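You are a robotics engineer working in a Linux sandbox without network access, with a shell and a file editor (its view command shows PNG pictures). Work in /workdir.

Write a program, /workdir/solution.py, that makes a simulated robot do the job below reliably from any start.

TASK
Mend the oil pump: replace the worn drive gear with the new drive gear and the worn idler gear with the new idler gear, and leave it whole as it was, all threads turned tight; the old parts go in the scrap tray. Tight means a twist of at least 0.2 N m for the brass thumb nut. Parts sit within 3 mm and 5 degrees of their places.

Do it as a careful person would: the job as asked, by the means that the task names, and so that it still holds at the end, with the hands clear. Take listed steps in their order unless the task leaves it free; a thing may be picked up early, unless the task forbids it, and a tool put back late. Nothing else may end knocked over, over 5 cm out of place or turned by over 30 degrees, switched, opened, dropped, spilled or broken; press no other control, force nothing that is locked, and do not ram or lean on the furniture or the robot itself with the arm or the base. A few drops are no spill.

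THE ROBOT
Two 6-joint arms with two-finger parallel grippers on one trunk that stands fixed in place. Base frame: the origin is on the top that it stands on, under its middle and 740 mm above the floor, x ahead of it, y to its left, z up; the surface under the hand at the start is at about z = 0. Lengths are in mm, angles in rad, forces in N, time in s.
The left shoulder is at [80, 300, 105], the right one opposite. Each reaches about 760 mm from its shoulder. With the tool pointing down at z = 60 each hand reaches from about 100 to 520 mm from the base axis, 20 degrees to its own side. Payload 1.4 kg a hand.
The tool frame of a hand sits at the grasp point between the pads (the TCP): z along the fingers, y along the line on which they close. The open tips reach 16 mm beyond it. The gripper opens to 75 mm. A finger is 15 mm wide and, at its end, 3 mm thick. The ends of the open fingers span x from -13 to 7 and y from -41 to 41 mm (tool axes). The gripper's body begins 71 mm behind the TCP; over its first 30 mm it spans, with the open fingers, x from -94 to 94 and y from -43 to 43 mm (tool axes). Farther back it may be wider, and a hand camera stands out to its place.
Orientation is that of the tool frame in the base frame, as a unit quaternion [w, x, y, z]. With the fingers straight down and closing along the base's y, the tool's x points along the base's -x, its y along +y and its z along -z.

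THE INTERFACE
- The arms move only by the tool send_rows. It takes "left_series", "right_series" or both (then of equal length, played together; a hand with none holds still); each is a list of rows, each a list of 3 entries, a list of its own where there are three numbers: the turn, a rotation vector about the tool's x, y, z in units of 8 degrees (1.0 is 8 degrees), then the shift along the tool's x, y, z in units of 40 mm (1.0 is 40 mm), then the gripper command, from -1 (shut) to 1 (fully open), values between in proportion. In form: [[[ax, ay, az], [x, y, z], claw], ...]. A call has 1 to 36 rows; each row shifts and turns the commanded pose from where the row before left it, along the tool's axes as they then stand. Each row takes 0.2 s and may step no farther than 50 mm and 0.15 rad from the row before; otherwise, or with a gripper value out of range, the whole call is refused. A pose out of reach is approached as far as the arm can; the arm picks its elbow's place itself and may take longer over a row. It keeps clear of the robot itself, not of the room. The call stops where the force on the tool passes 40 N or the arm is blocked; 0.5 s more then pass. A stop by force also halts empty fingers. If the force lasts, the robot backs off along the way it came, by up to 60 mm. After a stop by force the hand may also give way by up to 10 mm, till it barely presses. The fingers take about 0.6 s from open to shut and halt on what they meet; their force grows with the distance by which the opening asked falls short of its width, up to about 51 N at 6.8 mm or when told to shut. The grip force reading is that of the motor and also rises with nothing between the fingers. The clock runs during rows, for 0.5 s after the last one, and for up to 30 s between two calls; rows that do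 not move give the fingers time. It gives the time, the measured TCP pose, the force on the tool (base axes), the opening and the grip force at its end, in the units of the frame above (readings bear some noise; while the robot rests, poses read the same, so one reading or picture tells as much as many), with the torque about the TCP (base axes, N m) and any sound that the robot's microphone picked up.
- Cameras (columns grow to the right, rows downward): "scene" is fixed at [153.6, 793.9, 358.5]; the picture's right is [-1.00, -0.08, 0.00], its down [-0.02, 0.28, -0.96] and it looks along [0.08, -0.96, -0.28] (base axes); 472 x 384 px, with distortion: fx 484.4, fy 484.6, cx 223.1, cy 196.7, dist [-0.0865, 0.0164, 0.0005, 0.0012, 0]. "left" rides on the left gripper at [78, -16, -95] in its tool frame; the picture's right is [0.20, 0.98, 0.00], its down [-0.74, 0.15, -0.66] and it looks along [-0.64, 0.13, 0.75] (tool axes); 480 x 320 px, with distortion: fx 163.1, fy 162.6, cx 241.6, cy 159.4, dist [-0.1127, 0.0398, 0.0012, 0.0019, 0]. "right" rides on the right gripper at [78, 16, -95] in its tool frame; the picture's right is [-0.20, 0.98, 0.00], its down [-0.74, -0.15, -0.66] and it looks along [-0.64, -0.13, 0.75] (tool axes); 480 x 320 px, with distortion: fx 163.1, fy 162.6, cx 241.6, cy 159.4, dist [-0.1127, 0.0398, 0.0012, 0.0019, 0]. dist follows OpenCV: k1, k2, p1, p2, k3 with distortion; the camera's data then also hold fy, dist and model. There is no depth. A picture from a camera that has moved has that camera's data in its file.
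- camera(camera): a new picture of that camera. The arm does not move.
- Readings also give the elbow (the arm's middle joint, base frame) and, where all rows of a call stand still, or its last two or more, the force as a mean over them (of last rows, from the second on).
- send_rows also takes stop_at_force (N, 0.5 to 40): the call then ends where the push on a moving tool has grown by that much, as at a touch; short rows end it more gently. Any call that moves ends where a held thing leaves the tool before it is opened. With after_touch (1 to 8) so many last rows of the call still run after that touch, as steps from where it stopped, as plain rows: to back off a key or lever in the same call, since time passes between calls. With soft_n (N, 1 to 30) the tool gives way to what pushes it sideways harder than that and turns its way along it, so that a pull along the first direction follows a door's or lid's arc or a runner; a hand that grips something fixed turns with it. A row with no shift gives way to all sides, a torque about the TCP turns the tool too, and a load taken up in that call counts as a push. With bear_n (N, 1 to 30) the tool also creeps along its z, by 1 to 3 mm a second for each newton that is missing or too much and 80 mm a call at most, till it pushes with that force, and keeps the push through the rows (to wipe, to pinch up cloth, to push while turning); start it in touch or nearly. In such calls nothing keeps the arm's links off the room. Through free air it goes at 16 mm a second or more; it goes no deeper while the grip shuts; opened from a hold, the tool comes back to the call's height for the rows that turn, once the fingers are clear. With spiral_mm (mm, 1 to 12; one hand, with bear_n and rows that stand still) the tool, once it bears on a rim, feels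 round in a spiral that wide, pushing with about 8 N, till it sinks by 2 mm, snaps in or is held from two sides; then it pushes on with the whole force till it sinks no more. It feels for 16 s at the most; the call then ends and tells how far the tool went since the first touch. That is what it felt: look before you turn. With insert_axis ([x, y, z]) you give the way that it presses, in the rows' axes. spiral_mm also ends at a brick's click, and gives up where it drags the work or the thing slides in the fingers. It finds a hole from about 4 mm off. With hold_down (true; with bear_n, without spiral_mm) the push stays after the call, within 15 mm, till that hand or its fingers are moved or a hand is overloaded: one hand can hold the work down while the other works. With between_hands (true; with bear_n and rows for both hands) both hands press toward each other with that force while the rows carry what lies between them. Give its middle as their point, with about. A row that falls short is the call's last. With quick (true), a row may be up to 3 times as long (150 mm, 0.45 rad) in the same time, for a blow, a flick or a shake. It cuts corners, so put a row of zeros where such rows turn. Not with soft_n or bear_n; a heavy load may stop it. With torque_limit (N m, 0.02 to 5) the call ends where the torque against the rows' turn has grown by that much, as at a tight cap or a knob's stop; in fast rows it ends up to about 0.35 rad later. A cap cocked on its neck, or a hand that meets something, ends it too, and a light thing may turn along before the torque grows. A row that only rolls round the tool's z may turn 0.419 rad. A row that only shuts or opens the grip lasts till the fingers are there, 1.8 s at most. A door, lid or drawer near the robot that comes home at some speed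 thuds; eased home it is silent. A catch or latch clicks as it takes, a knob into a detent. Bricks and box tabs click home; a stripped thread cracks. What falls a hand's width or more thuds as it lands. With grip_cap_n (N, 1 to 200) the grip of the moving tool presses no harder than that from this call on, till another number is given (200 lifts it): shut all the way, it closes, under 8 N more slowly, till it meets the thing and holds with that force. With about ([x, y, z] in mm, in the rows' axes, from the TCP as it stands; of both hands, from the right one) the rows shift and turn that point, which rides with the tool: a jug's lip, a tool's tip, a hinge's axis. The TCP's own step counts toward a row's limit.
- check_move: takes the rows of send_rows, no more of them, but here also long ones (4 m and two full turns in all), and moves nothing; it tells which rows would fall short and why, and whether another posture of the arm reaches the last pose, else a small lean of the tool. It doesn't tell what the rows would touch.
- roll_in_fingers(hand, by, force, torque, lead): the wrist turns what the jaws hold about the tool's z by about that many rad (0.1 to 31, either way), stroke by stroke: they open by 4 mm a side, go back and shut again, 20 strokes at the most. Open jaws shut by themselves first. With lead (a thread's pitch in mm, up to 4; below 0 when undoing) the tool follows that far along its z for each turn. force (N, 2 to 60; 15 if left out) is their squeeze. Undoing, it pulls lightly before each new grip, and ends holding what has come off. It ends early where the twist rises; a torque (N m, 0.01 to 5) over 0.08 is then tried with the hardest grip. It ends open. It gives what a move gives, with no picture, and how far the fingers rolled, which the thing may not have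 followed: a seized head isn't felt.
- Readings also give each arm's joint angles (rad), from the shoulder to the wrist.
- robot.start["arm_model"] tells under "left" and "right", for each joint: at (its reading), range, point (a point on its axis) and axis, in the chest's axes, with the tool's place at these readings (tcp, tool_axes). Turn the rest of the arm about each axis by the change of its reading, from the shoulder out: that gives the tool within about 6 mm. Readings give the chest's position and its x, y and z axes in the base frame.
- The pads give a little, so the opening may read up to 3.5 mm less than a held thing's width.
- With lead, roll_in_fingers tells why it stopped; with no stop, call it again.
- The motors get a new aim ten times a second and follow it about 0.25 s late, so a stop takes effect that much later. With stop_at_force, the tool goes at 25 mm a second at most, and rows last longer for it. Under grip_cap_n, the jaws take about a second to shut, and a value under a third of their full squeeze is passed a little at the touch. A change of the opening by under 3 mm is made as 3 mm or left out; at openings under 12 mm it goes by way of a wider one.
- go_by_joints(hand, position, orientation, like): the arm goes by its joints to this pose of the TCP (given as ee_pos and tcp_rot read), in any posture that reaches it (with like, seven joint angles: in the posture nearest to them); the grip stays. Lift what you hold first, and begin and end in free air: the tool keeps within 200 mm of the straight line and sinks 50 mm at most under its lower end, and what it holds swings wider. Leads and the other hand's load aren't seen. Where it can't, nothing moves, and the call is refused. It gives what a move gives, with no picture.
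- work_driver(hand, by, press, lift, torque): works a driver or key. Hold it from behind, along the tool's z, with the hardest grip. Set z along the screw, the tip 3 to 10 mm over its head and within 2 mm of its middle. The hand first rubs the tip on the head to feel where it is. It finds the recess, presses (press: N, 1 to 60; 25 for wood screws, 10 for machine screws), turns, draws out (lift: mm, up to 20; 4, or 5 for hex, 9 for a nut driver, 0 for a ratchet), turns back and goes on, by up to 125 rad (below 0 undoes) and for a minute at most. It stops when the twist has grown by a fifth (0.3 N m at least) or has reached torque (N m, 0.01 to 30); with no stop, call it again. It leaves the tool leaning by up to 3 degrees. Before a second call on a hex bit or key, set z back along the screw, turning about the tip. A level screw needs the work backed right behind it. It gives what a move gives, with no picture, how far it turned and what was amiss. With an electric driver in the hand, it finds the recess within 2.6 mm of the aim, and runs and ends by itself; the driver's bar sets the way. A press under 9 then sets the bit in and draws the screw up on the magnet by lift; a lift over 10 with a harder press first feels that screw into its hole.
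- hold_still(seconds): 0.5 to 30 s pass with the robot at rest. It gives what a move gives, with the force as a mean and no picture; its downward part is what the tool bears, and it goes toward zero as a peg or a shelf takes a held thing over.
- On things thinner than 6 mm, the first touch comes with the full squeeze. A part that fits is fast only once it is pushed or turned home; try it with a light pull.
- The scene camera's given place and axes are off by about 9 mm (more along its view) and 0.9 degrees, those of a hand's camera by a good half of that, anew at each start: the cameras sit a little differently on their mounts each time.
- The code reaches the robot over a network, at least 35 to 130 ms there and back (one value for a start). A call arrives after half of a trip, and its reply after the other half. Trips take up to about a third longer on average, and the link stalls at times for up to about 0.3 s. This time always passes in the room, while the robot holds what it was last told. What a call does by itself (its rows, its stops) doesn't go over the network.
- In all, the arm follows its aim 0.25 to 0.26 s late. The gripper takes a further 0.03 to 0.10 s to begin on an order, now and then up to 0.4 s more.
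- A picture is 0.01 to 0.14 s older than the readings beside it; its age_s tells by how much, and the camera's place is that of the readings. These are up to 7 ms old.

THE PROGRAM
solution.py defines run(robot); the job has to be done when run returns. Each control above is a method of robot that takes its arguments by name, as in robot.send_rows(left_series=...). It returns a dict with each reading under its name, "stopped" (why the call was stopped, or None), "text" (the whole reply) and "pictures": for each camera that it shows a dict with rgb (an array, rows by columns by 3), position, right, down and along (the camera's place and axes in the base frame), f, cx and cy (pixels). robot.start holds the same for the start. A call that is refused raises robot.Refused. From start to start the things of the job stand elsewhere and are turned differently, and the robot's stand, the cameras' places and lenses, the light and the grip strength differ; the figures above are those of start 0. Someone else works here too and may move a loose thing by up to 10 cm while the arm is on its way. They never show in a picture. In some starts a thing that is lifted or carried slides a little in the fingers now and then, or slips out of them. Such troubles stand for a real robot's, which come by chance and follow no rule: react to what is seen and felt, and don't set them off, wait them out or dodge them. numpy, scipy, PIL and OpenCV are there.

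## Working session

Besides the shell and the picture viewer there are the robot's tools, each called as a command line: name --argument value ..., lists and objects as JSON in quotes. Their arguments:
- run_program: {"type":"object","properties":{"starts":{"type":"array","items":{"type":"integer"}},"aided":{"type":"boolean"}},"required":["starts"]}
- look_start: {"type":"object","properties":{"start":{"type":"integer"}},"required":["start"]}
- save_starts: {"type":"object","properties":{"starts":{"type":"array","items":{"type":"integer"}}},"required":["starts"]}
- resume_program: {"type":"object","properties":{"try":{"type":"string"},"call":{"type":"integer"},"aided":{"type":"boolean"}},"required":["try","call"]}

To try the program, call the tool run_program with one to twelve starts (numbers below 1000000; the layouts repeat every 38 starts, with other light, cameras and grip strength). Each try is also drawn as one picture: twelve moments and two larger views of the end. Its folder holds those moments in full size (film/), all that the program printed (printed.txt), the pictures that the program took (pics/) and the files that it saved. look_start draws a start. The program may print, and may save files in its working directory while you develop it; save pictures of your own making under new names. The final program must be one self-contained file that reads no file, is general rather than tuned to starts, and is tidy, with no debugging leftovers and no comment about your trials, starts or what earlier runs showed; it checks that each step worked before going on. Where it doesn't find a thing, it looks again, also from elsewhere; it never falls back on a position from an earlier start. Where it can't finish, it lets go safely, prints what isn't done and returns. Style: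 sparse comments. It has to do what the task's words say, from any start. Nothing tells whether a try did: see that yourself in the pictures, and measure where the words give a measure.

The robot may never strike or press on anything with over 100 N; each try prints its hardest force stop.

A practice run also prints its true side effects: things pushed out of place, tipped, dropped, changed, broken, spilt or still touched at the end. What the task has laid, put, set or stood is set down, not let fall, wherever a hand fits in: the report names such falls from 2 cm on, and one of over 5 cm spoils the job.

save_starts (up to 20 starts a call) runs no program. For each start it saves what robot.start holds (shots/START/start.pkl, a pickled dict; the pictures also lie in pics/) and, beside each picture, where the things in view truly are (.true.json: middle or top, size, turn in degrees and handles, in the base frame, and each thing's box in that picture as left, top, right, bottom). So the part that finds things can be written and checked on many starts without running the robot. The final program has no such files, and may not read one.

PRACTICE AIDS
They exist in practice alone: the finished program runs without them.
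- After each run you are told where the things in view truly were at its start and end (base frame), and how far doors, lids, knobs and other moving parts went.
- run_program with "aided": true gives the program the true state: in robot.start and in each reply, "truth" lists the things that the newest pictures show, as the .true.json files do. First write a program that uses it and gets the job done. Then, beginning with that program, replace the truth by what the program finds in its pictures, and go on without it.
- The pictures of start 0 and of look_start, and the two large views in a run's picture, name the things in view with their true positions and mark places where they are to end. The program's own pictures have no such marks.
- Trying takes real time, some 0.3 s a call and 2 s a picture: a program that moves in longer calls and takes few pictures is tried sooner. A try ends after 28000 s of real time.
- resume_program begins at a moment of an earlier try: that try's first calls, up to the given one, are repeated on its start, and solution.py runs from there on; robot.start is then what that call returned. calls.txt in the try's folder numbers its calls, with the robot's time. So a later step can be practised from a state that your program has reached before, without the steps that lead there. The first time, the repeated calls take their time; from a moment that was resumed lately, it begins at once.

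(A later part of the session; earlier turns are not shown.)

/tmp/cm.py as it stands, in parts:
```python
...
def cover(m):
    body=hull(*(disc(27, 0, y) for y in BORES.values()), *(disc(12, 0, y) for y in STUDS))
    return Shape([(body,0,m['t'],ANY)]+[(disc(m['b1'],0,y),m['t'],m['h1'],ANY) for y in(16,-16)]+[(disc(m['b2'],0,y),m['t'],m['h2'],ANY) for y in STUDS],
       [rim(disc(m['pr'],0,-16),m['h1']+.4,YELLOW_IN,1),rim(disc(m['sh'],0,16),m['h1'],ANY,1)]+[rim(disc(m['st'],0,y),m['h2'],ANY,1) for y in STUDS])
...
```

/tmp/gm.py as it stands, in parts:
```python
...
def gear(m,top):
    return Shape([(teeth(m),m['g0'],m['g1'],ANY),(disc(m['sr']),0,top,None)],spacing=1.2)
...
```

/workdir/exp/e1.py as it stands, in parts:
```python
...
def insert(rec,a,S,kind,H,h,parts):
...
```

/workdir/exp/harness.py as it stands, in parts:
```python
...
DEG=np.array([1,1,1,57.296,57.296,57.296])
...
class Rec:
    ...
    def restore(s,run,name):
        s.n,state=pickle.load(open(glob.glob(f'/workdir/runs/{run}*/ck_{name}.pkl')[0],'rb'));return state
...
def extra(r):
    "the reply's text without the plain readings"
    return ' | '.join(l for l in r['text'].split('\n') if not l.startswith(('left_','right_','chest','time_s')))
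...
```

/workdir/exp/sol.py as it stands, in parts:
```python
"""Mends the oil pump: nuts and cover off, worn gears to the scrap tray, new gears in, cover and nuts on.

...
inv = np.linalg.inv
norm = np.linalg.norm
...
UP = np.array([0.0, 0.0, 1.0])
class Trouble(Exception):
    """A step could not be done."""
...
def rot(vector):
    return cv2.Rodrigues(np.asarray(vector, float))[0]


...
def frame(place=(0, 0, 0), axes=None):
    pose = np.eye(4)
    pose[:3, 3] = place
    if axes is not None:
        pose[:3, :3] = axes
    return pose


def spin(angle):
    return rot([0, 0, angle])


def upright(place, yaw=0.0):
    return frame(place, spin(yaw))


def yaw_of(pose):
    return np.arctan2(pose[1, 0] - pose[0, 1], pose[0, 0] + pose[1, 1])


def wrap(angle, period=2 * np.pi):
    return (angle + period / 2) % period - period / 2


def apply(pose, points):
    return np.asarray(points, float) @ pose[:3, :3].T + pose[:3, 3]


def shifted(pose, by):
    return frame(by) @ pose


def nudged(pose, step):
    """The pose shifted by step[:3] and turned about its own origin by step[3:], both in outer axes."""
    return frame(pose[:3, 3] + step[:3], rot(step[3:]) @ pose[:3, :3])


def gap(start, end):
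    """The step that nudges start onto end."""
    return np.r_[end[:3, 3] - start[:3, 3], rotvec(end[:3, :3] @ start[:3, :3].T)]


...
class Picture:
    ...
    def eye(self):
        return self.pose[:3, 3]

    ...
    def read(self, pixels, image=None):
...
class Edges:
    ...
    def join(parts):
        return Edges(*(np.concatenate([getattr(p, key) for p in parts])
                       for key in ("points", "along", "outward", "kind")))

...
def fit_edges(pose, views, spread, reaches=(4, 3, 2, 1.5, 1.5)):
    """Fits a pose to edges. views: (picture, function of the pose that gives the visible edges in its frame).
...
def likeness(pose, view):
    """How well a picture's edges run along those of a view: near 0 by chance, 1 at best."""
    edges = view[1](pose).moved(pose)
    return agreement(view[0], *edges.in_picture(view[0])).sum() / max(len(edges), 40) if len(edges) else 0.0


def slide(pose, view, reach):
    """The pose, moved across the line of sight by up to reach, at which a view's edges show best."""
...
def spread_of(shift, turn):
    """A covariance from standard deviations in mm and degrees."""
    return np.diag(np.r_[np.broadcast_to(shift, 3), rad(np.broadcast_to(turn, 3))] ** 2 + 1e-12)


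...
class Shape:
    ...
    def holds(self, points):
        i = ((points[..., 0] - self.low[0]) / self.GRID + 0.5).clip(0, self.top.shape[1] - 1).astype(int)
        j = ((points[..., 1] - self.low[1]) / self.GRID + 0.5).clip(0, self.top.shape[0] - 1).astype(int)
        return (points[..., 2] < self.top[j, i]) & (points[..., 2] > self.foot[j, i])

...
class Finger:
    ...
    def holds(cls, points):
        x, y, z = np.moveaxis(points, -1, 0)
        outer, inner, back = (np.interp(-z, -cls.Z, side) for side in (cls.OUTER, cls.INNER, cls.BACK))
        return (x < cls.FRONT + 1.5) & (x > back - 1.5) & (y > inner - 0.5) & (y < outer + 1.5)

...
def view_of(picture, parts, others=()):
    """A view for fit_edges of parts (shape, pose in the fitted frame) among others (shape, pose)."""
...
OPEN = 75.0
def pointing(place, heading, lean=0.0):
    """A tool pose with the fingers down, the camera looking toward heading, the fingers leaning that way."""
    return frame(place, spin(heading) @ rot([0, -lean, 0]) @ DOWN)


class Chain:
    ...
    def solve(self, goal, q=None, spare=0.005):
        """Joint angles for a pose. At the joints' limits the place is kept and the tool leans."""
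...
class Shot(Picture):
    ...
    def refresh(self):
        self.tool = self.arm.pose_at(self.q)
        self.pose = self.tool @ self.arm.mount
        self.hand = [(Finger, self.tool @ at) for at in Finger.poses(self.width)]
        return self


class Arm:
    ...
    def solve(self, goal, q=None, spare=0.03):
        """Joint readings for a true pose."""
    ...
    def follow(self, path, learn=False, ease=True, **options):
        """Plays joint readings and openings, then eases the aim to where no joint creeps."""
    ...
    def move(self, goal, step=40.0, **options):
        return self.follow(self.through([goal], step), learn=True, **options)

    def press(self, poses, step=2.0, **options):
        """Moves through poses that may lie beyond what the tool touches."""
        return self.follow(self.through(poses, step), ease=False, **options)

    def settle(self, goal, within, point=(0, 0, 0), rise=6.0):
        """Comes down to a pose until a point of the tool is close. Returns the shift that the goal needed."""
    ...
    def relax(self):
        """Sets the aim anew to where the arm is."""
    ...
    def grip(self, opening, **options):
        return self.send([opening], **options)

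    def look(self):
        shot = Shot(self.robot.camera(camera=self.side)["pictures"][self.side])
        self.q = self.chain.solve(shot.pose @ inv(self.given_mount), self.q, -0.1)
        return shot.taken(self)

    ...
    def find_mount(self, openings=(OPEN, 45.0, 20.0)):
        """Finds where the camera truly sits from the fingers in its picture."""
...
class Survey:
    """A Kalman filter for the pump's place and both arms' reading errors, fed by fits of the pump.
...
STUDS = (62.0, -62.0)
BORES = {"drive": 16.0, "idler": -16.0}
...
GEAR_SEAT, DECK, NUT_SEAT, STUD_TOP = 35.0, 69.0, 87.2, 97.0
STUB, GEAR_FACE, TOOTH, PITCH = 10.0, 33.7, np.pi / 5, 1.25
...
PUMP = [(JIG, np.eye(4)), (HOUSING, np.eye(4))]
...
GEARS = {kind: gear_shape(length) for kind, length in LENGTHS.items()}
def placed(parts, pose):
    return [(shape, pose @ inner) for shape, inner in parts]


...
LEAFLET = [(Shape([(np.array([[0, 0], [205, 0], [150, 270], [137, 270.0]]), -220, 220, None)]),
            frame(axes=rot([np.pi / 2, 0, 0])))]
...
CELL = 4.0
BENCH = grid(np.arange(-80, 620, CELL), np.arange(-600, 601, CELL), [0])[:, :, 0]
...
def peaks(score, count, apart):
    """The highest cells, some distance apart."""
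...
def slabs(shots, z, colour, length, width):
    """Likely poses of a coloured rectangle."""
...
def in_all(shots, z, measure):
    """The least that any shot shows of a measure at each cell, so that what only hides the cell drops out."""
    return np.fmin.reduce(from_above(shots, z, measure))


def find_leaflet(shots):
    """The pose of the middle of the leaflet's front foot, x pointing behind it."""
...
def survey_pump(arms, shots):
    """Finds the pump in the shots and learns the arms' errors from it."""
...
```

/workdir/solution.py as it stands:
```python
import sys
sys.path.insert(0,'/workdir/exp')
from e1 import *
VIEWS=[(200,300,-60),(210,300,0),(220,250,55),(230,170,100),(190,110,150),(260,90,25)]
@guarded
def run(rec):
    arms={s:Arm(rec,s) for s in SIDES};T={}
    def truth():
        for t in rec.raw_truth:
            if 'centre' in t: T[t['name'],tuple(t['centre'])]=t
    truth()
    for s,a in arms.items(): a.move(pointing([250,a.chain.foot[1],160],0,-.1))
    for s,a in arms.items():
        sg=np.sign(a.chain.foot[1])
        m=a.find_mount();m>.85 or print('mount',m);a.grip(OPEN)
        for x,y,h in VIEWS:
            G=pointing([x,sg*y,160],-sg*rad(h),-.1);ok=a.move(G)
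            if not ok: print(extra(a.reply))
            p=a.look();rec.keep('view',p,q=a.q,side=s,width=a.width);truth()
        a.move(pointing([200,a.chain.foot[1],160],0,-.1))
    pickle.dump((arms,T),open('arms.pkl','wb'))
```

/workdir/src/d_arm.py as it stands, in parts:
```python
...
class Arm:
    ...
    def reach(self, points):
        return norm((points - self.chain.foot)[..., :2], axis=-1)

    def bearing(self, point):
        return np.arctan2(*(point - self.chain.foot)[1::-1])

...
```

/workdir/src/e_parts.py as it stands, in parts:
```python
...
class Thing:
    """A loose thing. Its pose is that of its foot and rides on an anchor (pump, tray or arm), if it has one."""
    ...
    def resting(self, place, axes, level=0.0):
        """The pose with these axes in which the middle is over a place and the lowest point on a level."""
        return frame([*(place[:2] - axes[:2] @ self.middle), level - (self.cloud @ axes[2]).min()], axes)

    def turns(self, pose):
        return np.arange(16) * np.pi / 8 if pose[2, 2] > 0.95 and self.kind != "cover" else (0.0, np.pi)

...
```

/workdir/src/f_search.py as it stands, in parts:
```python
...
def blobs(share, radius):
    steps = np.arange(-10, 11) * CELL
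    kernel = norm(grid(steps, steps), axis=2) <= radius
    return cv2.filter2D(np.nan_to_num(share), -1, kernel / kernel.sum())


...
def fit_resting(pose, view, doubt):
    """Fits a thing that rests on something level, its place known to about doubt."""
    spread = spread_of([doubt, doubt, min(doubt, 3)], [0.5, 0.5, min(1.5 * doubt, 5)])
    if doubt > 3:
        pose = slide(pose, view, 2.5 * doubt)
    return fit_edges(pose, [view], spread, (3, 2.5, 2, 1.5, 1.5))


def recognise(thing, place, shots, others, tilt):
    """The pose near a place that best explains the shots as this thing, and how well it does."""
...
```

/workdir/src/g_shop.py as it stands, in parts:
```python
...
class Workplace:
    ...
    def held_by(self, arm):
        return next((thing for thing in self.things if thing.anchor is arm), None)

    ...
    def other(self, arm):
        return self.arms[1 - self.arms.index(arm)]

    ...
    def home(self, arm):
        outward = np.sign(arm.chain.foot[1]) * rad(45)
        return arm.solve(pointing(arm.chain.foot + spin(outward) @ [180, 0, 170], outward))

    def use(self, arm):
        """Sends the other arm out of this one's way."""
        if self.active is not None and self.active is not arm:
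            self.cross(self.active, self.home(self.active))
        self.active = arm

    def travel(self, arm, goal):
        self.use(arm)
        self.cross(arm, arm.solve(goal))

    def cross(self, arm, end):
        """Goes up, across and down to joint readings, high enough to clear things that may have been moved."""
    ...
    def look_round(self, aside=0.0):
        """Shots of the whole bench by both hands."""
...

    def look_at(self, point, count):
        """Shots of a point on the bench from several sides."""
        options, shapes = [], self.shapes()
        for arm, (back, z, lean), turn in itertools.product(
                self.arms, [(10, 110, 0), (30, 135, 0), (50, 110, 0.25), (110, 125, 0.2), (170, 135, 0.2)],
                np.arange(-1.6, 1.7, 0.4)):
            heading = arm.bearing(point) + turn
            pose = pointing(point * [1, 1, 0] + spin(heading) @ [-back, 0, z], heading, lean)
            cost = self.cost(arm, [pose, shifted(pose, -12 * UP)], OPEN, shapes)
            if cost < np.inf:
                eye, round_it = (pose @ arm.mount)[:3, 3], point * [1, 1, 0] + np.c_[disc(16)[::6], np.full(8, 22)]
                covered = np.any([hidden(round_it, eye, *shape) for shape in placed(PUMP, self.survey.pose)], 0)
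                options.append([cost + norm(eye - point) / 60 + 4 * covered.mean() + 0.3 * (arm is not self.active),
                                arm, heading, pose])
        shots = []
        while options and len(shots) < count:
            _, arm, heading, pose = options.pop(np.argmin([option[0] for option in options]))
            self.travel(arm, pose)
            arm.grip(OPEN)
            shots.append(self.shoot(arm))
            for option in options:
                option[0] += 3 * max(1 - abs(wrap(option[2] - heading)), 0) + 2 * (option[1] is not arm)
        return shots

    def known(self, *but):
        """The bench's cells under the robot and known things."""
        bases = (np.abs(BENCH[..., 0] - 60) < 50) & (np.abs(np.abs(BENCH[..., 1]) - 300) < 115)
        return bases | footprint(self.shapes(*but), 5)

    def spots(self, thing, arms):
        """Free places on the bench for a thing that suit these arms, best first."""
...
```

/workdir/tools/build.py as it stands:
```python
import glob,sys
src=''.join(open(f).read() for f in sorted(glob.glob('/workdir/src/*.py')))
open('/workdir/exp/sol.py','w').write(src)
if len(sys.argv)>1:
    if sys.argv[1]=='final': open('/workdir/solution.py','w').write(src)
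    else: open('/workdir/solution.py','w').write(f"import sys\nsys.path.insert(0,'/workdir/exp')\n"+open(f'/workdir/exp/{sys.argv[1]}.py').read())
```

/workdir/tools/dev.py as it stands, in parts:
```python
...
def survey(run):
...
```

```bash
cd /workdir && cut -c1-200 runs/025_start0/printed.txt | sed -n 9,34p; grep -E "TRY|seat" runs/023_start0/printed.txt runs/024_start0/printed.txt | cut -c1-230
```

```text
   sight hover [ 0.58 -0.18 -0.01 -0.26 -0.32 -0.02] exp [1.15 1.12 0.8  0.18 0.19 0.2 ] 0.72 533
   in hand [-1.74 -0.03 19.95] tilt [-0.18  0.36] world [ 270.68 -164.04  116.37] 0.78 87 sd [0.9  1.56 1.48 4.37 3.67]
   sight hover [ 0.28 -0.2  -0.31 -0.33 -0.18  0.  ] exp [0.49 0.5  0.51 0.11 0.11 0.13] 0.73 520
   in hand [-1.8  -0.07 20.05] tilt [0.29 0.21] world [ 269.89 -163.49  106.53] 0.9 87 sd [0.82 1.24 1.26 3.12 3.29]
      truth brass thumb nut [268.0, -162.0, 116.0] yaw 70.0 tilt 0 [108.0, 124.0]
CHECKPOINT nut call 532
[0. 0. 0.] [ -0.59   0.12 100.11   0.15  -0.05]
press [ 1.48  0.11 93.66 -0.3   0.07] [0.9 1.6 7.1]
   sight hover [ 0.94 -0.76 -0.37 -0.36 -0.31 -0.04] exp [0.55 0.56 0.5  0.12 0.12 0.13] 0.68 498
   in hand [-1.77 -0.05 20.05] tilt [-0.38  0.35] world [ 272.05 -162.99   93.2 ] 0.9 87 sd [0.78 1.22 1.28 2.71 2.84]
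[ 0.54 -0.02 93.2  -0.38  0.35]
      truth brass thumb nut [270.0, -162.0, 103.0] yaw 70.0 tilt 0 [95.0, 111.0]
turned [-1.9  -0.48 92.52  0.05 -0.3 ] [1.8 1.8 0.5] right joints allow a turn about the tool's z of: [0.349, -4.014]
      truth brass thumb nut [270.0, -162.0, 102.0] yaw -126.0 tilt 0 [94.0, 110.0]
pull [-2.22 -0.34 92.54  0.59  0.42] [-3.2 -0.7 -6.5]
   sight hover [-1.36 -1.   -1.66 -0.56 -0.02  0.15] exp [1.32 1.02 0.84 0.18 0.22 0.21] 0.82 515
   in hand [-1.78 -0.06 20.03] tilt [ 0.1  -0.16] world [ 272.18 -162.86   93.72] 0.85 87 sd [0.64 1.3  1.28 2.57 2.8 ]
[ 0.39 -0.23 93.72  0.1  -0.16]
{'name': 'brass thumb nut', 'centre': [331.0, -320.0, 8.0], 'size': [27.0, 27.0, 16.0], 'yaw': -91.0, 'tilt': 0, 'foot_top_z': [0.0, 16.0]}
CHECKPOINT started call 539
0 93.0 [ -5.94 -10.44  91.63 -13.17 -32.57] 777.1 [0.12, -0.06, -0.02] 0.0 .0] | stopped in row 2 (right hand): the torque grew by the amount asked; the commanded pose is now the measured one
   sight hover [-0.85 -0.48  0.04  0.18  0.06  0.13] exp [1.21 1.09 1.23 0.16 0.26 0.21] 0.56 706
   in hand [-1.88  0.04 20.02] tilt [-13.14 -32.13] world [ 264.71 -173.54   89.68] 0.14 55 sd [ 26.35  27.81  18.47 118.09  72.64]
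[ -6.83 -10.71  89.68 -13.08 -32.15]
{'name': 'brass thumb nut', 'centre': [270.0, -162.0, 102.0], 'size': [27.0, 27.0, 16.0], 'yaw': 166.0, 'tilt': 0, 'foot_top_z': [94.0, 110.0]}
CHECKPOINT seated call 544
runs/023_start0/printed.txt:TRY [ 0.94 -0.6   2.8 ] [-1.14 -3.81  6.14  0.29  5.48 -0.36] [ 0.68 -4.97  0.11] [ 0.69  0.62 -1.34 -0.05  6.37 -0.36] [-1.5   0.72 -8.98  0.15 -0.07  0.27] [-2.6  3.3 -4. ]
runs/023_start0/printed.txt:seat [  0.78   0.75 -24.16   0.43   0.07   0.02] [ 0.7 -2.9  1.3]
runs/023_start0/printed.txt:TRY [-0.76  0.01  0.38] [-1.    4.11  5.45  0.11 -5.84 -0.16] [-0.67  4.42 -2.12] [ 0.79 -0.74 -4.4  -0.33 -6.5   0.46] [-0.67 -1.07 -9.85 -0.14  0.06 -0.4 ] [-2.  -1.9 -2.1]
runs/023_start0/printed.txt:seat [ -0.77   1.33 -25.75   0.16  -0.27   0.34] [ 1.3 -0.2  7.1]
runs/024_start0/printed.txt:TRY [0 0 0] [ -0.31  -0.18 105.85  -0.01  -0.16  -0.19] [ 0.45  1.53 90.95 -0.37 -0.26  0.  ] [ 0.2  0.6 -1.5]
runs/024_start0/printed.txt:   seat [ 0.02  1.   67.67 -0.   -0.59  0.14] [-1.7  0.6  7.8]
runs/024_start0/printed.txt:TRY [1.2 0.  0. ] [  1.43  -0.06 106.42   0.05  -0.08  -0.27] [ 2.06 -0.01 90.99 -0.12 -0.23  0.37] [-0.4  1.6  0.3]
runs/024_start0/printed.txt:   seat [ 0.83  0.29 68.5  -0.15 -0.46 -0.3 ] [-0.7  0.2  8.6]
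runs/024_start0/printed.txt:TRY [0.  1.2 0. ] [  0.29   1.79 106.8   -0.06  -0.12   0.07] [ 0.95  1.61 91.43 -0.33 -0.16  0.01] [ 0.1 -0.8 -0.3]
runs/024_start0/printed.txt:   seat [-0.43  2.31 69.1   0.08 -0.1   0.04] [ 0.3 -1.1  4.9]
runs/024_start0/printed.txt:TRY [-1.2  0.   0. ] [ -0.6    0.07 105.66   0.07  -0.14   0.25] [ 0.91  1.25 91.82 -0.84 -0.26 -0.31] [ 1.4  1.  -1.3]
runs/024_start0/printed.txt:   seat [ 1.09  0.73 68.72 -0.35 -0.5   0.01] [1.3 1.5 8.9]
runs/024_start0/printed.txt:TRY [ 0.  -1.2  0. ] [  0.41  -0.95 106.1   -0.06  -0.17  -0.26] [ 1.78  0.18 89.18 -0.25 -0.16  0.69] [-0.7 -0.3 -0.4]
runs/024_start0/printed.txt:   seat [ 0.83  0.83 68.94  0.14 -0.51 -0.46] [1.  1.6 9.4]
runs/024_start0/printed.txt:TRY [0 0 0] [  0.1   -0.26 104.28   0.05  -0.02  -0.07] [ 2.15  0.16 90.82 -0.33 -0.2   0.36] [ 0.2  1.6 -0.2]
runs/024_start0/printed.txt:   seat [ 0.5   1.17 68.6  -0.06 -0.35 -0.28] [-0.1  1.   9.3]
```

```bash
cd /workdir && cat > src/h_handling.py <<'E'


# ---------------------------------------------------------------- finding, taking and putting

Grasp = namedtuple("Grasp", "cost arm turn lean")
LEANS = (0.0, 0.2, 0.4)
RIGHTING = (0.7, -0.7, 0.85, -0.85)


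class Handling(Workplace):
    """Finds loose things, takes them up and sets them down."""

    LIKE = 0.3

    def sight_pump(self, arm, *but):
        """Corrects the arm's readings by a look at the pump."""
        shot = arm.look()
        fitted = [thing for thing in self.things if thing.anchor is self.survey and not thing.lost
                  and thing.kind not in GEARS and thing not in but]
        parts = PUMP + [shape for thing in fitted for shape in placed(thing.parts, thing.local)]
        self.survey.sight(shot, parts, self.shapes("pump", *fitted))
        return shot

    def sight(self, arm, thing, doubt):
        """Corrects a thing's pose by a look at it."""
        if thing.anchor is self.survey:
            return self.sight_pump(arm)
        shot = arm.look()
        view = view_of(shot, thing.parts, self.shapes(thing))
        pose = fit_resting(thing.pose, view, doubt).pose
        if likeness(pose, view) < self.LIKE:
            thing.lost = True
            raise Trouble(f"the {thing.name} is not where it was")
        thing.set(pose, thing.anchor)
        return shot

    def sight_held(self, arm, shot):
        """Corrects a held thing's pose in the fingers."""
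        thing = self.held_by(arm)
        self.must(arm, True)
        view, axes = view_of(shot, thing.parts, self.shapes(thing)), np.kron(np.eye(2), shot.tool[:3, :3])
        fit = fit_edges(thing.pose, [view], axes @ spread_of([1.2, 0.5, 0.8], [0.5, 1.2, 1.5]) @ axes.T, (3, 2, 1.5, 1.5))
        best = likeness(fit.pose, view), fit.pose
        if best[0] < 0.55:
            for tip in (0, -0.15, 0.15):
                guess = slide(nudged(thing.pose, axes @ [0, 0, 0, 0, tip, 0]), view, 8)
                pose = fit_edges(guess, [view], axes @ spread_of([2, 0.7, 3], [1, 5, 3]) @ axes.T).pose
                best = max(best, (likeness(pose, view) - 0.08, pose), key=lambda pair: pair[0])
        if best[0] > self.LIKE:
            thing.set(best[1], arm)

    def must(self, arm, done):
        thing = self.held_by(arm)
        if thing and arm.width < thing.width - 6:
            thing.set(thing.pose)
            thing.lost, arm.load = True, 0.0
            raise Trouble(f"the {thing.name} slipped out")
        super().must(arm, done)

    def find(self, *wanted):
        """Looks for lost things: round where the first was last seen, if anywhere, then all over the bench."""
        last = wanted[0].pose[:3, 3] if wanted[0].pose[:3, 3].any() else None
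        for aside in (None, 0.0, 0.4, -0.4):
            if aside is not None:
                self.search([thing for thing in wanted if thing.lost], self.look_round(aside), last)
            elif last is not None:
                self.search(wanted, self.look_at(last, 3, 135), last)
            if not any(thing.lost for thing in wanted):
                return
        raise Trouble("cannot find the " + " or the ".join(thing.name for thing in wanted if thing.lost))

    def search(self, wanted, shots, last=None):
        """Takes a close look at each place where the shots show something like a wanted thing."""
        kind = wanted[0].kind
        if kind == "tray":
            return self.search_tray(wanted[0], shots)
        if kind == "nut":
            share = in_all(shots, 12, yellow)
        else:
            share = in_all(shots, 20, texture) * (1 - in_all(shots, 20, colour))
        score = blobs(share * ~self.known(), {"nut": 12, "cover": 40}.get(kind, 14)) * (3 if kind == "cover" else 1)
        score *= np.min([arm.reach(BENCH) for arm in self.arms], 0) < 560
        if last is not None:
            score /= 1 + (norm((BENCH - last)[..., :2], axis=2) / 250) ** 2
        for cell in peaks(score, 6, 35):
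            missing = [thing for thing in wanted if thing.lost]
            if missing and score[cell] > 0.2 and not self.known()[cell]:
                self.identify(missing, BENCH[cell], self.look_at(BENCH[cell], 2))

    def search_tray(self, tray, shots):
        for pose in slabs(shots, 15, red, 150, 130)[:1]:
            tray.set(pose)
            for shot in self.look_at(pose[:3, 3], 1, 135):
                view = view_of(shot, tray.parts, self.shapes(tray))
                fits = [fit_resting(pose @ upright([0, 0, 0], turn), view, 10) for turn in (0, np.pi / 2)]
                tray.set(max(fits, key=lambda fit: fit.support).pose)

    def identify(self, wanted, place, shots):
        best = self.LIKE + 0.08, None, None
        for tilt in wanted[0].tilts if shots else ():
            for thing in wanted:
                best = max(best, (*recognise(thing, place, shots, self.shapes(), tilt), thing), key=lambda row: row[0])
            if best[0] > 0.55:
                break
        if best[2]:
            best[2].set(best[1])

    def opening(self, thing):
        if thing.anchor is self.survey:
            return min(thing.width + (14 if thing.kind == "nut" else 17 if thing.kind in GEARS else 25), OPEN)
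        return thing.opening

    def grasps(self, thing, pose, arms, leans):
        """The ways to take a thing at a pose, best first."""
        shapes, found = self.shapes(thing), []
        for arm, lean, turn in itertools.product(arms, leans, thing.turns(pose)):
            tool = thing.grasp(turn, lean, pose)
            cost = self.cost(arm, [shifted(tool, z * UP) for z in (3, 22)], self.opening(thing), shapes)
            found += [Grasp(cost + abs(lean), arm, turn, lean)] if cost < np.inf else []
        return sorted(found, key=lambda grasp: grasp.cost)

    def choose(self, thing, leans, after):
        """The grasp that suits best, with after(arm, the thing's pose in the tool) as the cost of what follows."""
        best, tried = Grasp(np.inf, None, 0, 0), set()
        for grasp in self.grasps(thing, thing.pose, self.arms, leans):
            sort = grasp.arm, grasp.lean, grasp.turn * (len(thing.turns(thing.pose)) == 2)
            if sort not in tried and grasp.cost < best.cost - 0.5:
                tried.add(sort)
                cost = grasp.cost + after(grasp.arm, inv(thing.grasp(grasp.turn, grasp.lean)) @ thing.pose)
                best = min(best, grasp._replace(cost=cost), key=lambda each: each.cost)
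        return best if best.arm else None

    def close_on(self, thing, grasp):
        """Brings the open fingers round a thing, looking on the way, and shuts them."""
        arm, inside = grasp.arm, thing.anchor is self.survey

        def tool(rise):
            return shifted(thing.grasp(grasp.turn, grasp.lean), rise * UP)

        self.travel(arm, tool(45))
        arm.grip(self.opening(thing))
        self.sight(arm, thing, 8)
        if self.cost(arm, [tool(5)], self.opening(thing), self.shapes(thing)) == np.inf:
            raise Trouble(f"the {thing.name} needs another grasp")
        arm.relax()
        self.must(arm, arm.move(tool(24), 8))
        self.sight(arm, thing, 4)
        for _ in range(3):
            arm.settle(tool(0), 1.5 if inside else 1.2, PINCH)
            self.sight(arm, thing, 2)
            if (np.abs(apply(inv(arm.pose) @ tool(0), PINCH) - PINCH) < (2.0, 3.0, 2.5)).all():
                break
        else:
            raise Trouble(f"cannot bring the fingers round the {thing.name}")
        self.must(arm, arm.grip(0.0))
        if abs(arm.width - thing.width + 0.5) > 3.5:
            thing.lost = not inside
            raise Trouble(f"the fingers did not close on the {thing.name}")

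    def lift(self, arm, thing, height):
        held = inv(arm.pose) @ thing.pose
        held[1, 3] -= apply(held, thing.hold * UP)[1]
        thing.set(arm.pose @ held, arm)
        arm.load = thing.weight
        self.must(arm, arm.move(shifted(arm.pose, height * UP), 5))
        self.sight_held(arm, arm.look())

    def fetch(self, thing, after, leans=LEANS):
        """Takes a thing up with a grasp that suits what follows. If there is none, rights it or hands it over."""
        for _ in range(4):
            if thing.lost:
                self.find(thing)
            grasp = None if thing.tilted else self.choose(thing, leans, after)
            if grasp:
                height = DECK + 8 - thing.pose[2, 3] if thing.kind in GEARS and thing.anchor is self.survey else 36
                self.close_on(thing, grasp)
                self.lift(grasp.arm, thing, height)
                return grasp.arm
            self.improve(thing, after, leans)
        raise Trouble(f"cannot get the {thing.name} ready")

    def improve(self, thing, after, leans):
        """Moves a thing to where it is better to take: upright, or else turned, or to the other arm."""
        standing = upright(thing.pose[:3, 3])
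        takers = [arm for arm in self.arms
                  if any(after(arm, inv(thing.grasp(0, lean, standing)) @ standing) < np.inf for lean in leans)]
        plans = [(LEANS, np.eye(3), takers, leans)]
        if thing.tilted:
            plans = [(RIGHTING, np.eye(3), takers, leans), (RIGHTING, np.eye(3), self.arms, leans),
                     ((0.0, 0.3, -0.3, 0.6, -0.6), thing.pose[:3, :3], takers, RIGHTING)]
        for first, axes, arms, second in plans:
            def then(pose):
                return min([np.inf] + [grasp.cost for grasp in self.grasps(thing, pose, arms, second[:2])])

            def placing(arm, held):
                return self.placing(thing, arm, held, axes, [arm] + [each for each in arms if arm not in arms], then)

            grasp = self.choose(thing, first, lambda arm, held: placing(arm, held)[0])
            if grasp:
                self.close_on(thing, grasp)
                self.lift(grasp.arm, thing, 42)
                return self.put(grasp.arm, placing(grasp.arm, thing.local)[1])
        raise Trouble(f"cannot reach the {thing.name}")

    def placing(self, thing, arm, held, axes, arms, then=lambda pose: 0.0):
        """The cost and the pose of the best way to set a held thing down on the bench."""
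        (spots, space), shapes = self.spots(thing, arms), self.shapes(thing)
        facing = (frame(axes=axes) @ inv(held))[:3, 1]
        best = np.inf, None
        for rank, spot in enumerate(spots):
            options = []
            for turn in np.arange(-1.8, 1.9, 0.45):
                yaw = arm.bearing(spot) + turn + np.pi / 2 - np.arctan2(facing[1], facing[0])
                pose = thing.resting(spot, spin(yaw) @ axes)
                cells = ((apply(pose, thing.cloud) - BENCH[0, 0])[:, :2] / CELL).round().astype(int)
                free = space[tuple(cells.clip(0, np.array(space.shape) - 1).T)].min()
                tools = [shifted(pose @ inv(held), z * UP) for z in (0, 30)]
                if free > 6:
                    options.append((self.cost(arm, tools, thing.opening, shapes) + 20 / free + 0.2 * rank, pose))
            for cost, pose in sorted(options, key=lambda pair: pair[0])[:4]:
                if cost < best[0] - 1:
                    best = min(best, (cost + then(pose), pose), key=lambda pair: pair[0])
            if best[0] < np.inf and rank >= 2:
                break
        return best

    def park(self, arm):
        thing = self.held_by(arm)
        axes = thing.pose[:3, :3] if thing.tilted and thing.kind in GEARS else np.eye(3)
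        self.put(arm, self.placing(thing, arm, thing.local, axes, [arm])[1])

    def put(self, arm, pose, anchor=None):
        """Sets the held thing down at a pose, feeling for what it is to stand on."""
        thing = self.held_by(arm)
        if pose is None:
            raise Trouble(f"no place to set the {thing.name} down")

        def tool(rise):
            return shifted(pose @ inv(thing.local), rise * UP)

        self.travel(arm, tool(36))
        self.sight_held(arm, arm.look())
        self.must(arm, arm.move(tool(10), 8))
        for depth in (8, 14, 20, 26):
            self.must(arm, arm.press([tool(-depth)], 3))
            if thing.pose[2, 3] - pose[2, 3] + depth > 5:
                break
        self.let_go(arm, anchor, 40)
        if anchor is None:
            self.sight(arm, thing, 4)

    def let_go(self, arm, anchor, rise):
        thing, arm.load = self.held_by(arm), 0.0
        arm.relax()
        thing.set(thing.pose, anchor)
        arm.grip(self.opening(thing))
        self.must(arm, arm.move(shifted(arm.pose, rise * UP), 6))
E
cat > src/i_job.py <<'E'


# ---------------------------------------------------------------- the job

class Job(Handling):

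    def __init__(self, robot):
        super().__init__(robot)
        self.nuts = [Thing("thumb nut", "nut", frame([0, y, NUT_SEAT])) for y in STUDS]
        self.cover, self.tray = Thing("cover", "cover", frame([0, 0, DECK])), Thing("scrap tray", "tray")
        self.worn, self.new = ([Thing(f"{state} {kind} gear", kind, frame([0, y, GEAR_SEAT])) for kind, y in BORES.items()]
                               for state in ("worn", "new"))
        self.things = [*self.nuts, self.cover, self.tray, *self.worn, *self.new]

    def steps(self):
        return ([("find the pump, the tray and the new gears", self.take_stock, None)]
                + [("unscrew a thumb nut", self.unscrew, nut) for nut in self.nuts]
                + [("take the cover off", self.uncover, self.cover)]
                + [(f"scrap the {gear.name}", self.scrap, gear) for gear in self.worn]
                + [(f"fit the {gear.name}", self.fit_gear, gear) for gear in self.new]
                + [("put the cover on", self.fit_cover, self.cover)]
                + [("screw a thumb nut tight", self.screw_on, nut) for nut in self.nuts])

    def work(self):
        steps = self.steps()
        while steps and self.attempt(*steps[0]):
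            steps.pop(0)
        self.attempt("clear the hands", self.withdraw, None)
        print("Not done: " + "; ".join(step[0] for step in steps) if steps else "The pump is mended.")

    def attempt(self, title, step, thing):
        for again in range(6):
            try:
                if again:
                    self.recover()
                step(thing)
                return True
            except (Trouble, self.robot.Refused) as trouble:
                print(f"Trying to {title}: {trouble}")
        return False

    def recover(self):
        """Frees the working hand: it sets down what it holds, and rises."""
        arm = self.active
        if arm and self.held_by(arm):
            self.park(arm)
        elif arm:
            arm.grip(min(max(arm.width + 14, arm.opening), OPEN))
            arm.move(shifted(arm.pose, max(130 - arm.pose[2, 3], 0) * UP), 10)

    def withdraw(self, _):
        self.recover()
        if self.active:
            self.cross(self.active, self.home(self.active))

    def take_stock(self, _):
        if not self.survey:
            for arm in self.arms:
                self.must(arm, arm.move(pointing([250, arm.chain.foot[1], 160], 0, -0.1)))
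            for arm in self.arms:
                self.use(arm)
                if arm.find_mount() < 0.6:
                    print(f"The {arm.side} camera shows its fingers poorly.")
            shots = self.look_round()
            self.survey = survey_pump(self.arms, shots)
            if not self.survey:
                raise Trouble("cannot find the pump")
            for thing in (*self.nuts, self.cover, *self.worn):
                thing.set(self.survey.pose @ thing.seat, self.survey)
            self.fixtures += [shape for pose in find_leaflet(shots) for shape in placed(LEAFLET, pose)]
            self.plain = (in_all(shots, 2, texture) < 0.45) & (in_all(shots, 2, colour) < 0.5)
            self.search([self.tray], shots)
            self.search(self.new, shots)
        for things in ([self.tray], self.new):
            if any(thing.lost for thing in things):
                self.find(*(thing for thing in things if thing.lost))

    # ------------------------------------------------------------ nuts

    def strokes(self, arm, nut):
        """The widest range of headings through which an arm can turn a nut on its stud."""
        seat, shapes = self.survey.pose @ nut.seat, self.shapes(nut)
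        headings = arm.bearing(seat[:3, 3]) + np.arange(-2.2, 2.3, 0.2)
        costs = [self.cost(arm, [nut.grasp(heading, 0, shifted(seat, z * UP)) for z in (1, 16)], nut.width + 14, shapes)
                 for heading in headings]
        runs = [[heading for heading, _ in run] for fine, run in
                itertools.groupby(zip(headings, costs), lambda pair: pair[1] < 4) if fine]
        run = max(runs, key=len, default=[0.0])
        spare = max(run[-1] - run[0] - 3.6, 0) / 2
        return run[0] + spare, run[-1] - spare

    def arc(self, arm, nut, start, end, rise=0.0, rate=0.35):
        """Joint readings that roll the hand about a nut on its stud, from one heading to another."""
        path = [None]
        for share in np.linspace(0, 1, int(abs(end - start) / rate) + 2)[1:]:
            pose = shifted(nut.pose, share * rise * UP)
            path.append(arm.solve(nut.grasp(start + share * (end - start), 0, pose), path[-1]))
        return path[1:]

    def regrip(self, arm, nut, start, end):
        path = self.arc(arm, nut, start, end, rate=0.4)
        self.must(arm, arm.follow([self.opening(nut), *path, path[-1], 0.0], ease=False, quick=True))
        if abs(arm.width - nut.width + 0.5) > 3.5:
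            raise Trouble("the fingers did not close on the nut")

    def comes_off(self, arm):
        """A light pull on the nut in the fingers."""
        before = arm.pose
        self.must(arm, arm.press([shifted(before, 7 * UP)], 4))
        return arm.pose[2, 3] - before[2, 3] > 4

    def unscrew(self, nut):
        if nut.anchor is not self.survey:
            return self.find(nut) if nut.lost else None
        ranges = {arm: self.strokes(arm, nut) for arm in self.arms}
        arm = max(self.arms, key=lambda each: np.ptp(ranges[each]) - each.reach(nut.pose[:3, 3]) / 150)
        low, high = ranges[arm]
        if high - low < 0.7:
            raise Trouble("no room to turn the nut")
        self.close_on(nut, Grasp(0, arm, (low + high) / 2, 0.0))
        start, rise = (low + high) / 2, PITCH / (2 * np.pi)
        while nut.local[2, 3] < NUT_SEAT + 16:
            self.must(arm, arm.follow(self.arc(arm, nut, start, high, (high - start) * rise), quick=True))
            nut.local = shifted(nut.local, (high - start) * rise * UP)
            if nut.local[2, 3] > NUT_SEAT + 5.5 and self.comes_off(arm):
                nut.local = shifted(nut.local, 6 * UP)
                self.lift(arm, nut, 18)
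                return self.park(arm)
            start = low
            nut.local[2, 3] = min(nut.local[2, 3], STUD_TOP - 1.5)
            self.regrip(arm, nut, high, low)
        raise Trouble("the nut does not come off")

    def start_nut(self, nut):
        """Sets a nut on its stud and turns it till the thread holds. Returns the arm."""
        def after(arm, held):
            return 6 - np.ptp(self.strokes(arm, nut)) if np.ptp(self.strokes(arm, nut)) > 1.5 else np.inf

        arm = self.fetch(nut, after, (0.0,))
        low, high = self.strokes(arm, nut)

        def tool(z, heading=high, shift=0):
            yaw = yaw_of(pointing([0, 0, 0], heading) @ nut.local)
            return upright(apply(self.survey.pose, [0, nut.seat[1, 3], z]) + shift, yaw) @ inv(nut.local)

        self.travel(arm, tool(118))
        self.look_over(arm)
        arm.relax()
        for _ in range(4):
            self.must(arm, arm.move(tool(107), 8))
            self.look_over(arm)
            shift = arm.settle(tool(100), 0.7, nut.local[:3, 3])
            self.must(arm, arm.press([tool(91, high, shift)]))
            path = [arm.q]
            for heading in np.linspace(high, low, int((high - low) / 0.14) + 2)[1:]:
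                path.append(arm.solve(tool(91.5, heading, shift), path[-1]))
            self.must(arm, arm.follow(path[1:], ease=False))
            if not self.comes_off(arm):
                arm.load = 0.0
                nut.set(self.survey.pose @ frame([0, nut.seat[1, 3], STUD_TOP - 2 - PITCH * (high - low) / 6.3]), self.survey)
                arm.relax()
                return arm
            self.must(arm, arm.move(tool(107, low), 8))
        raise Trouble("the nut does not take the thread")

    def screw_on(self, nut):
        if nut.anchor is self.survey:
            arm = max(self.arms, key=lambda each: np.ptp(self.strokes(each, nut)))
            low, high = self.strokes(arm, nut)
            self.close_on(nut, Grasp(0, arm, low, 0.0))
        else:
            arm = self.start_nut(nut)
            low, high = self.strokes(arm, nut)
        sink = PITCH * (high - low) / (2 * np.pi)
        for _ in range(int(12 / sink)):
            self.regrip(arm, nut, low, high)
            near = nut.local[2, 3] - sink < NUT_SEAT + 1
            path = self.arc(arm, nut, high, low, -sink, 0.12 if near else 0.3)
            if not arm.follow(path, ease=False, quick=not near, torque_limit=0.15):
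                heading = np.arctan2(*arm.pose[1::-1, 1]) - np.pi / 2
                heading = (low + high) / 2 + wrap(heading - (low + high) / 2)
                if self.tighten(arm, nut, heading, low, high):
                    return
            nut.local[2, 3] = max(nut.local[2, 3] - sink, NUT_SEAT)
        raise Trouble("the nut does not come tight")

    def tighten(self, arm, nut, heading, low, high):
        """Turns a nut on in small steps till the twist is well over what is asked."""
        start = min(high, (low + high) / 2 + 0.9)
        self.regrip(arm, nut, heading, start)
        twists = []
        for q in self.arc(arm, nut, start, low, rate=0.1):
            self.must(arm, arm.follow([q], ease=False))
            twists.append(arm.reply[arm.side + "_torque"][2])
            if twists[-1] > 0.45 or len(twists) > 3 and min(twists[-4:]) > 0.33:
                arm.grip(self.opening(nut))
                self.must(arm, arm.move(shifted(arm.pose, 25 * UP), 8))
                nut.local = nut.seat
                return True
        return False

    # ------------------------------------------------------------ cover and gears

    def look_over(self, arm):
        self.sight_held(arm, self.sight_pump(arm))

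    def over_seat(self, thing):
        """A held thing's pose from its seat."""
        return inv(self.survey.pose @ thing.seat) @ thing.pose

    def uncover(self, cover):
        if cover.anchor is self.survey:
            self.park(self.fetch(cover, lambda arm, held: self.placing(cover, arm, held, np.eye(3), [arm])[0]))
        elif cover.lost:
            self.find(cover)

    def scrap(self, gear):
        def placing(arm, held):
            options, shapes = [(np.inf, None)], self.shapes(gear)
            heading = np.arctan2(*inv(held)[1::-1, 1]) - np.pi / 2
            for x, y, turn in itertools.product((-30, 30), (-18, 18), (-0.8, 0, 0.8)):
                place = apply(self.tray.pose, [x, y, 4])
                pose = upright(place, arm.bearing(place) + turn - heading)
                near = sum(max(70 - norm(place - other.pose[:3, 3]), 0) for other in self.worn if other.anchor is self.tray)
                options.append((self.cost(arm, [pose @ inv(held)], gear.width + 24, shapes) + near / 10, pose))
            return min(options, key=lambda pair: pair[0])

        if self.tray.lost:
            self.find(self.tray)
        if gear.anchor is not self.tray:
            arm = self.fetch(gear, lambda arm, held: placing(arm, held)[0])
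            self.travel(arm, shifted(placing(arm, gear.local)[1] @ inv(gear.local), 80 * UP))
            self.sight(arm, self.tray, 10)
            self.put(arm, placing(arm, gear.local)[1], self.tray)

    def fit_gear(self, gear):
        """Puts a gear in tipped, so that one side of the pocket's rim guides it, with its teeth in the other's gaps."""
        out = np.array([0, np.sign(gear.seat[1, 3]), 0])
        mates = [yaw_of(other.local) for other in self.new if other.anchor is self.survey and other is not gear]
        phase = TOOTH / 2 - sum(mates)

        def tool(held, yaw, z, aside=0.0, tip=0.0):
            face = frame([0, gear.seat[1, 3], DECK + z] + aside * out, rot(np.cross(UP, out) * tip) @ spin(yaw))
            return self.survey.pose @ face @ frame(-STUB * UP) @ inv(held)

        def best_yaw(arm, held):
            ways = [(yaw, [tool(held, yaw, 6, -4, 0.105), tool(held, yaw, -10), tool(held, yaw, -20)])
                    for yaw in phase + TOOTH * np.arange(10)]
            return min((self.cost(arm, way, gear.width + 17, self.shapes(gear)), yaw) for yaw, way in ways)

        if gear.anchor is self.survey:
            return
        arm = self.fetch(gear, lambda arm, held: best_yaw(arm, held)[0])
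        yaw, shift = best_yaw(arm, gear.local)[1], np.zeros(3)

        def at(*place):
            return shifted(tool(gear.local, yaw + twist, *place), shift)

        twist = 0.0
        self.travel(arm, at(55))
        self.look_over(arm)
        self.must(arm, arm.move(at(25), 10))
        arm.relax()
        self.look_over(arm)
        for twist in (0.0, 0.0, 0.08, -0.08, 0.16, -0.16, 0.3):
            shift = np.zeros(3)
            self.must(arm, arm.move(at(14, -4, 0.105), 6))
            self.look_over(arm)
            shift = arm.settle(at(6, -4, 0.105), 1.2, apply(gear.local, STUB * UP)) * [1, 1, 0.5]
            self.must(arm, arm.press([at(-2.5, -4, 0.105)]))
            self.must(arm, arm.press([at(-3.5, 4, 0.105)], 1.5))
            self.must(arm, arm.press([at(-10, 1.5)], 1.5))
            if self.over_seat(gear)[2, 3] < 20:
                self.must(arm, arm.press([at(-31)], 3))
            arm.relax()
            if self.over_seat(gear)[2, 3] < 3:
                self.look_over(arm)
                turned = yaw_of(self.over_seat(gear))
                self.let_go(arm, self.survey, 30)
                gear.local = gear.seat @ upright([0, 0, 0], turned)
                return
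            self.must(arm, arm.move(at(8), 4))
        raise Trouble(f"the {gear.name} does not go in")

    def fit_cover(self, cover):
        def tool(held, z):
            return self.survey.pose @ frame(z * UP) @ inv(held)

        def after(arm, held):
            return self.cost(arm, [tool(held, z) for z in (DECK + 3, 108)], OPEN, self.shapes(cover))

        if cover.anchor is self.survey:
            return
        arm = self.fetch(cover, after)
        self.travel(arm, tool(cover.local, 125))
        self.look_over(arm)
        arm.relax()
        for _ in range(6):
            self.must(arm, arm.move(tool(cover.local, 113), 5))
            self.look_over(arm)
            shift = arm.settle(tool(cover.local, 106), 0.7, cover.local[:3, 3])
            self.must(arm, arm.press([shifted(tool(cover.local, 90), shift)]))
            if self.over_seat(cover)[2, 3] < 25:
                self.must(arm, arm.press([shifted(tool(cover.local, DECK - 6), shift)], 3))
            arm.relax()
            if self.over_seat(cover)[2, 3] < 2.5:
                self.let_go(arm, self.survey, 45)
                cover.local = cover.seat
                return
        raise Trouble("the cover does not go on")


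def run(robot):
    Job(robot).work()
E
python3 - <<'E'
s=open('/workdir/src/g_shop.py').read()
s=s.replace('''    def look_at(self, point, count):
        """Shots of a point on the bench from several sides."""''','''    def look_at(self, point, count, height=110):
        """Shots of a point on the bench from several sides."""''')
s=s.replace('''[(10, 110, 0), (30, 135, 0), (50, 110, 0.25), (110, 125, 0.2), (170, 135, 0.2)]''','''[(10, 0, 0), (30, 25, 0), (50, 0, 0.25), (110, 15, 0.2), (170, 25, 0.2)]''')
s=s.replace('[-back, 0, z], heading','[-back, 0, height + z], heading')
open('/workdir/src/g_shop.py','w').write(s)
E
cat > exp/dbg.py <<'E'
"""Development only: logs the job's inner steps."""
import sol,harness,time,os,sys
from sol import *
from harness import *
def R(): return harness.REC
OUT=[]
def log(*a):
    r=R();t=r.last['time_s'] if r.last else 0
    s=f'[{r.n} {t:.0f}] '+' '.join(str(x) for x in a)
    open('log.txt','a').write(s+'\n')
def P(pose): return np.r_[pose[:3,3],np.degrees(pose[:2,2]),np.degrees(yaw_of(pose))].round(1)
def truth(thing):
    key={'nut':'nut','cover':'cover','tray':'tray'}.get(thing.kind,thing.name)
    L=[t for t in getattr(R(),'raw_truth',[]) if key in t['name'] and 'centre' in t]
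    if not L: return ''
    t=min(L,key=lambda t:norm(np.array(t['centre'][:2])-thing.pose[:2,3]))
    return f"T{t['centre'][:2]} z{t['foot_top_z'][0]} y{t['yaw']} t{t['tilt']}"
def wrap_m(cls,name,after=None,before=None):
    o=getattr(cls,name)
    def f(*a,**k):
        if before: before(*a,**k)
        t=time.time();r=o(*a,**k)
        if after: after(r,time.time()-t,*a,**k)
        return r
    setattr(cls,name,f)
STATE={}
def keep(r,t,arm):
    j=STATE.get('job');rec=R()
    import cv2
    rec.keep(STATE.get('step',''),r,q=r.q,side=arm.side,width=r.width,tool=r.tool,
             things=[(x.name,x.kind,x.pose,x.lost,type(x.anchor).__name__) for x in j.things],pump=j.survey.pose if j.survey else None)
    rec.shots[-1]['truth']=None
wrap_m(Arm,'look',keep)
LIKES=[]
ol=sol.likeness
def lk(p,v): r=ol(p,v);LIKES.append(r);return r
sol.likeness=lk
def L():
    s=' '.join(f'{x:.2f}' for x in LIKES[-4:]);LIKES.clear();return s
N=lambda:f'#{len(R().shots)-1}'
o_s=Survey.sight
def sg(s,shot,*a,**k):
    b=shot.refresh().tool.copy();r=o_s(s,shot,*a,**k)
    if STATE['job'].survey: log('  pump',N(),f'{r:.2f}',(gap(b,shot.tool)*DEG).round(1))
    return r
Survey.sight=sg
o_h=Handling.sight
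def hs(j,arm,thing,doubt):
    b=thing.pose;LIKES.clear()
    try: return o_h(j,arm,thing,doubt)
    finally:
        if thing.anchor is not j.survey: log('  sight',N(),thing.name,L(),P(thing.pose),'d',(thing.pose-b)[:3,3].round(1),truth(thing))
Handling.sight=hs
o_hh=Handling.sight_held
def hh(j,arm,shot):
    t=j.held_by(arm);b=t.local;LIKES.clear();o_hh(j,arm,shot);log('  held',N(),L(),t.local[:3,3].round(1),'d',(gap(b,t.local)*DEG).round(1),'at',P(t.pose),'w',arm.width,truth(t))
Handling.sight_held=hh
o_r=sol.recognise
def rg(thing,place,shots,others,tilt):
    t=time.time();r=o_r(thing,place,shots,others,tilt);log('  recognise',N(),thing.name,tilt,place[:2],f'{r[0]:.2f}',P(r[1]),f'{time.time()-t:.1f}s');return r
sol.recognise=rg
wrap_m(Handling,'choose',lambda r,t,j,thing,*a:log(' choose',thing.name,r and (round(r.cost,1),r.arm.side,round(r.turn,2),r.lean),f'{t:.1f}s'))
wrap_m(Handling,'put',before=lambda j,arm,pose,*a:log(' put',arm.side,pose is not None and P(pose)))
wrap_m(Handling,'let_go',before=lambda j,arm,*a:log(' let go',P(j.held_by(arm).pose),arm.force))
wrap_m(Handling,'close_on',lambda r,t,j,thing,g:log(' closed',thing.name,g.arm.width,(apply(inv(g.arm.pose)@thing.pose,thing.hold*UP)-PINCH).round(1)))
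wrap_m(Job,'strokes',lambda r,t,j,arm,nut:log('  strokes',arm.side,np.round(r,1)))
wrap_m(Job,'comes_off',lambda r,t,j,arm:log('  pull',r,arm.pose[2,3].round(1),arm.force))
def pressed(r,t,arm,poses,*a,**k):
    j=STATE['job'];h=j.held_by(arm)
    if h and h.seat is not None and norm(j.over_seat(h)[:2,3])<20: log('   press',P(j.over_seat(h)),arm.force)
wrap_m(Arm,'press',pressed)
def sent(r,t,arm,*a,**k):
    if not r: log('   STOP',arm.side,P(arm.pose),arm.force,arm.reply[arm.side+'_torque'],extra(arm.reply)[-230:])
    elif 'heard' in arm.reply['text'] or 'sound' in arm.reply['text']: log('   SOUND',extra(arm.reply)[-200:])
wrap_m(Arm,'send',sent)
wrap_m(Job,'tighten',lambda r,t,j,arm,nut,*a:log('  tighten',r,[e[3][arm.side+'_torque'][2] for e in R().log[-10:] if e[1]=='send_rows']))
def begin(j,title,step,thing):
    STATE['job']=j;STATE['step']=title;log('STEP',title)
    k=STATE['k']=STATE.get('k',-1)+1
    pickle.dump((R().n,j),open(f'ck_{k}.pkl','wb'))
wrap_m(Job,'attempt',before=begin)
def pr(*a): print(*a);log('PRINT',*a)
sol.print=pr
def go(rec,run=None,first=0,last=99):
    j=rec.restore(run,first) if run else Job(rec)
    STATE['job']=j;STATE['k']=first-1
    steps=j.steps()[first:last+1];j.steps=lambda:steps
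    Job.__getstate__=lambda s:{k:v for k,v in s.__dict__.items() if k!='steps'}
    t=time.process_time();j.work();print('sim',rec.last['time_s'],'calls',rec.n,'pics',len(rec.shots),'cpu',round(time.process_time()-t))
E
cat > exp/y.py <<'E'
from dbg import *
@guarded
def run(rec): go(rec,last=0)
E
python3 tools/build.py y; python3 -c "
import sys;sys.path.insert(0,'exp');import dbg"
```

```text
(no output)
```

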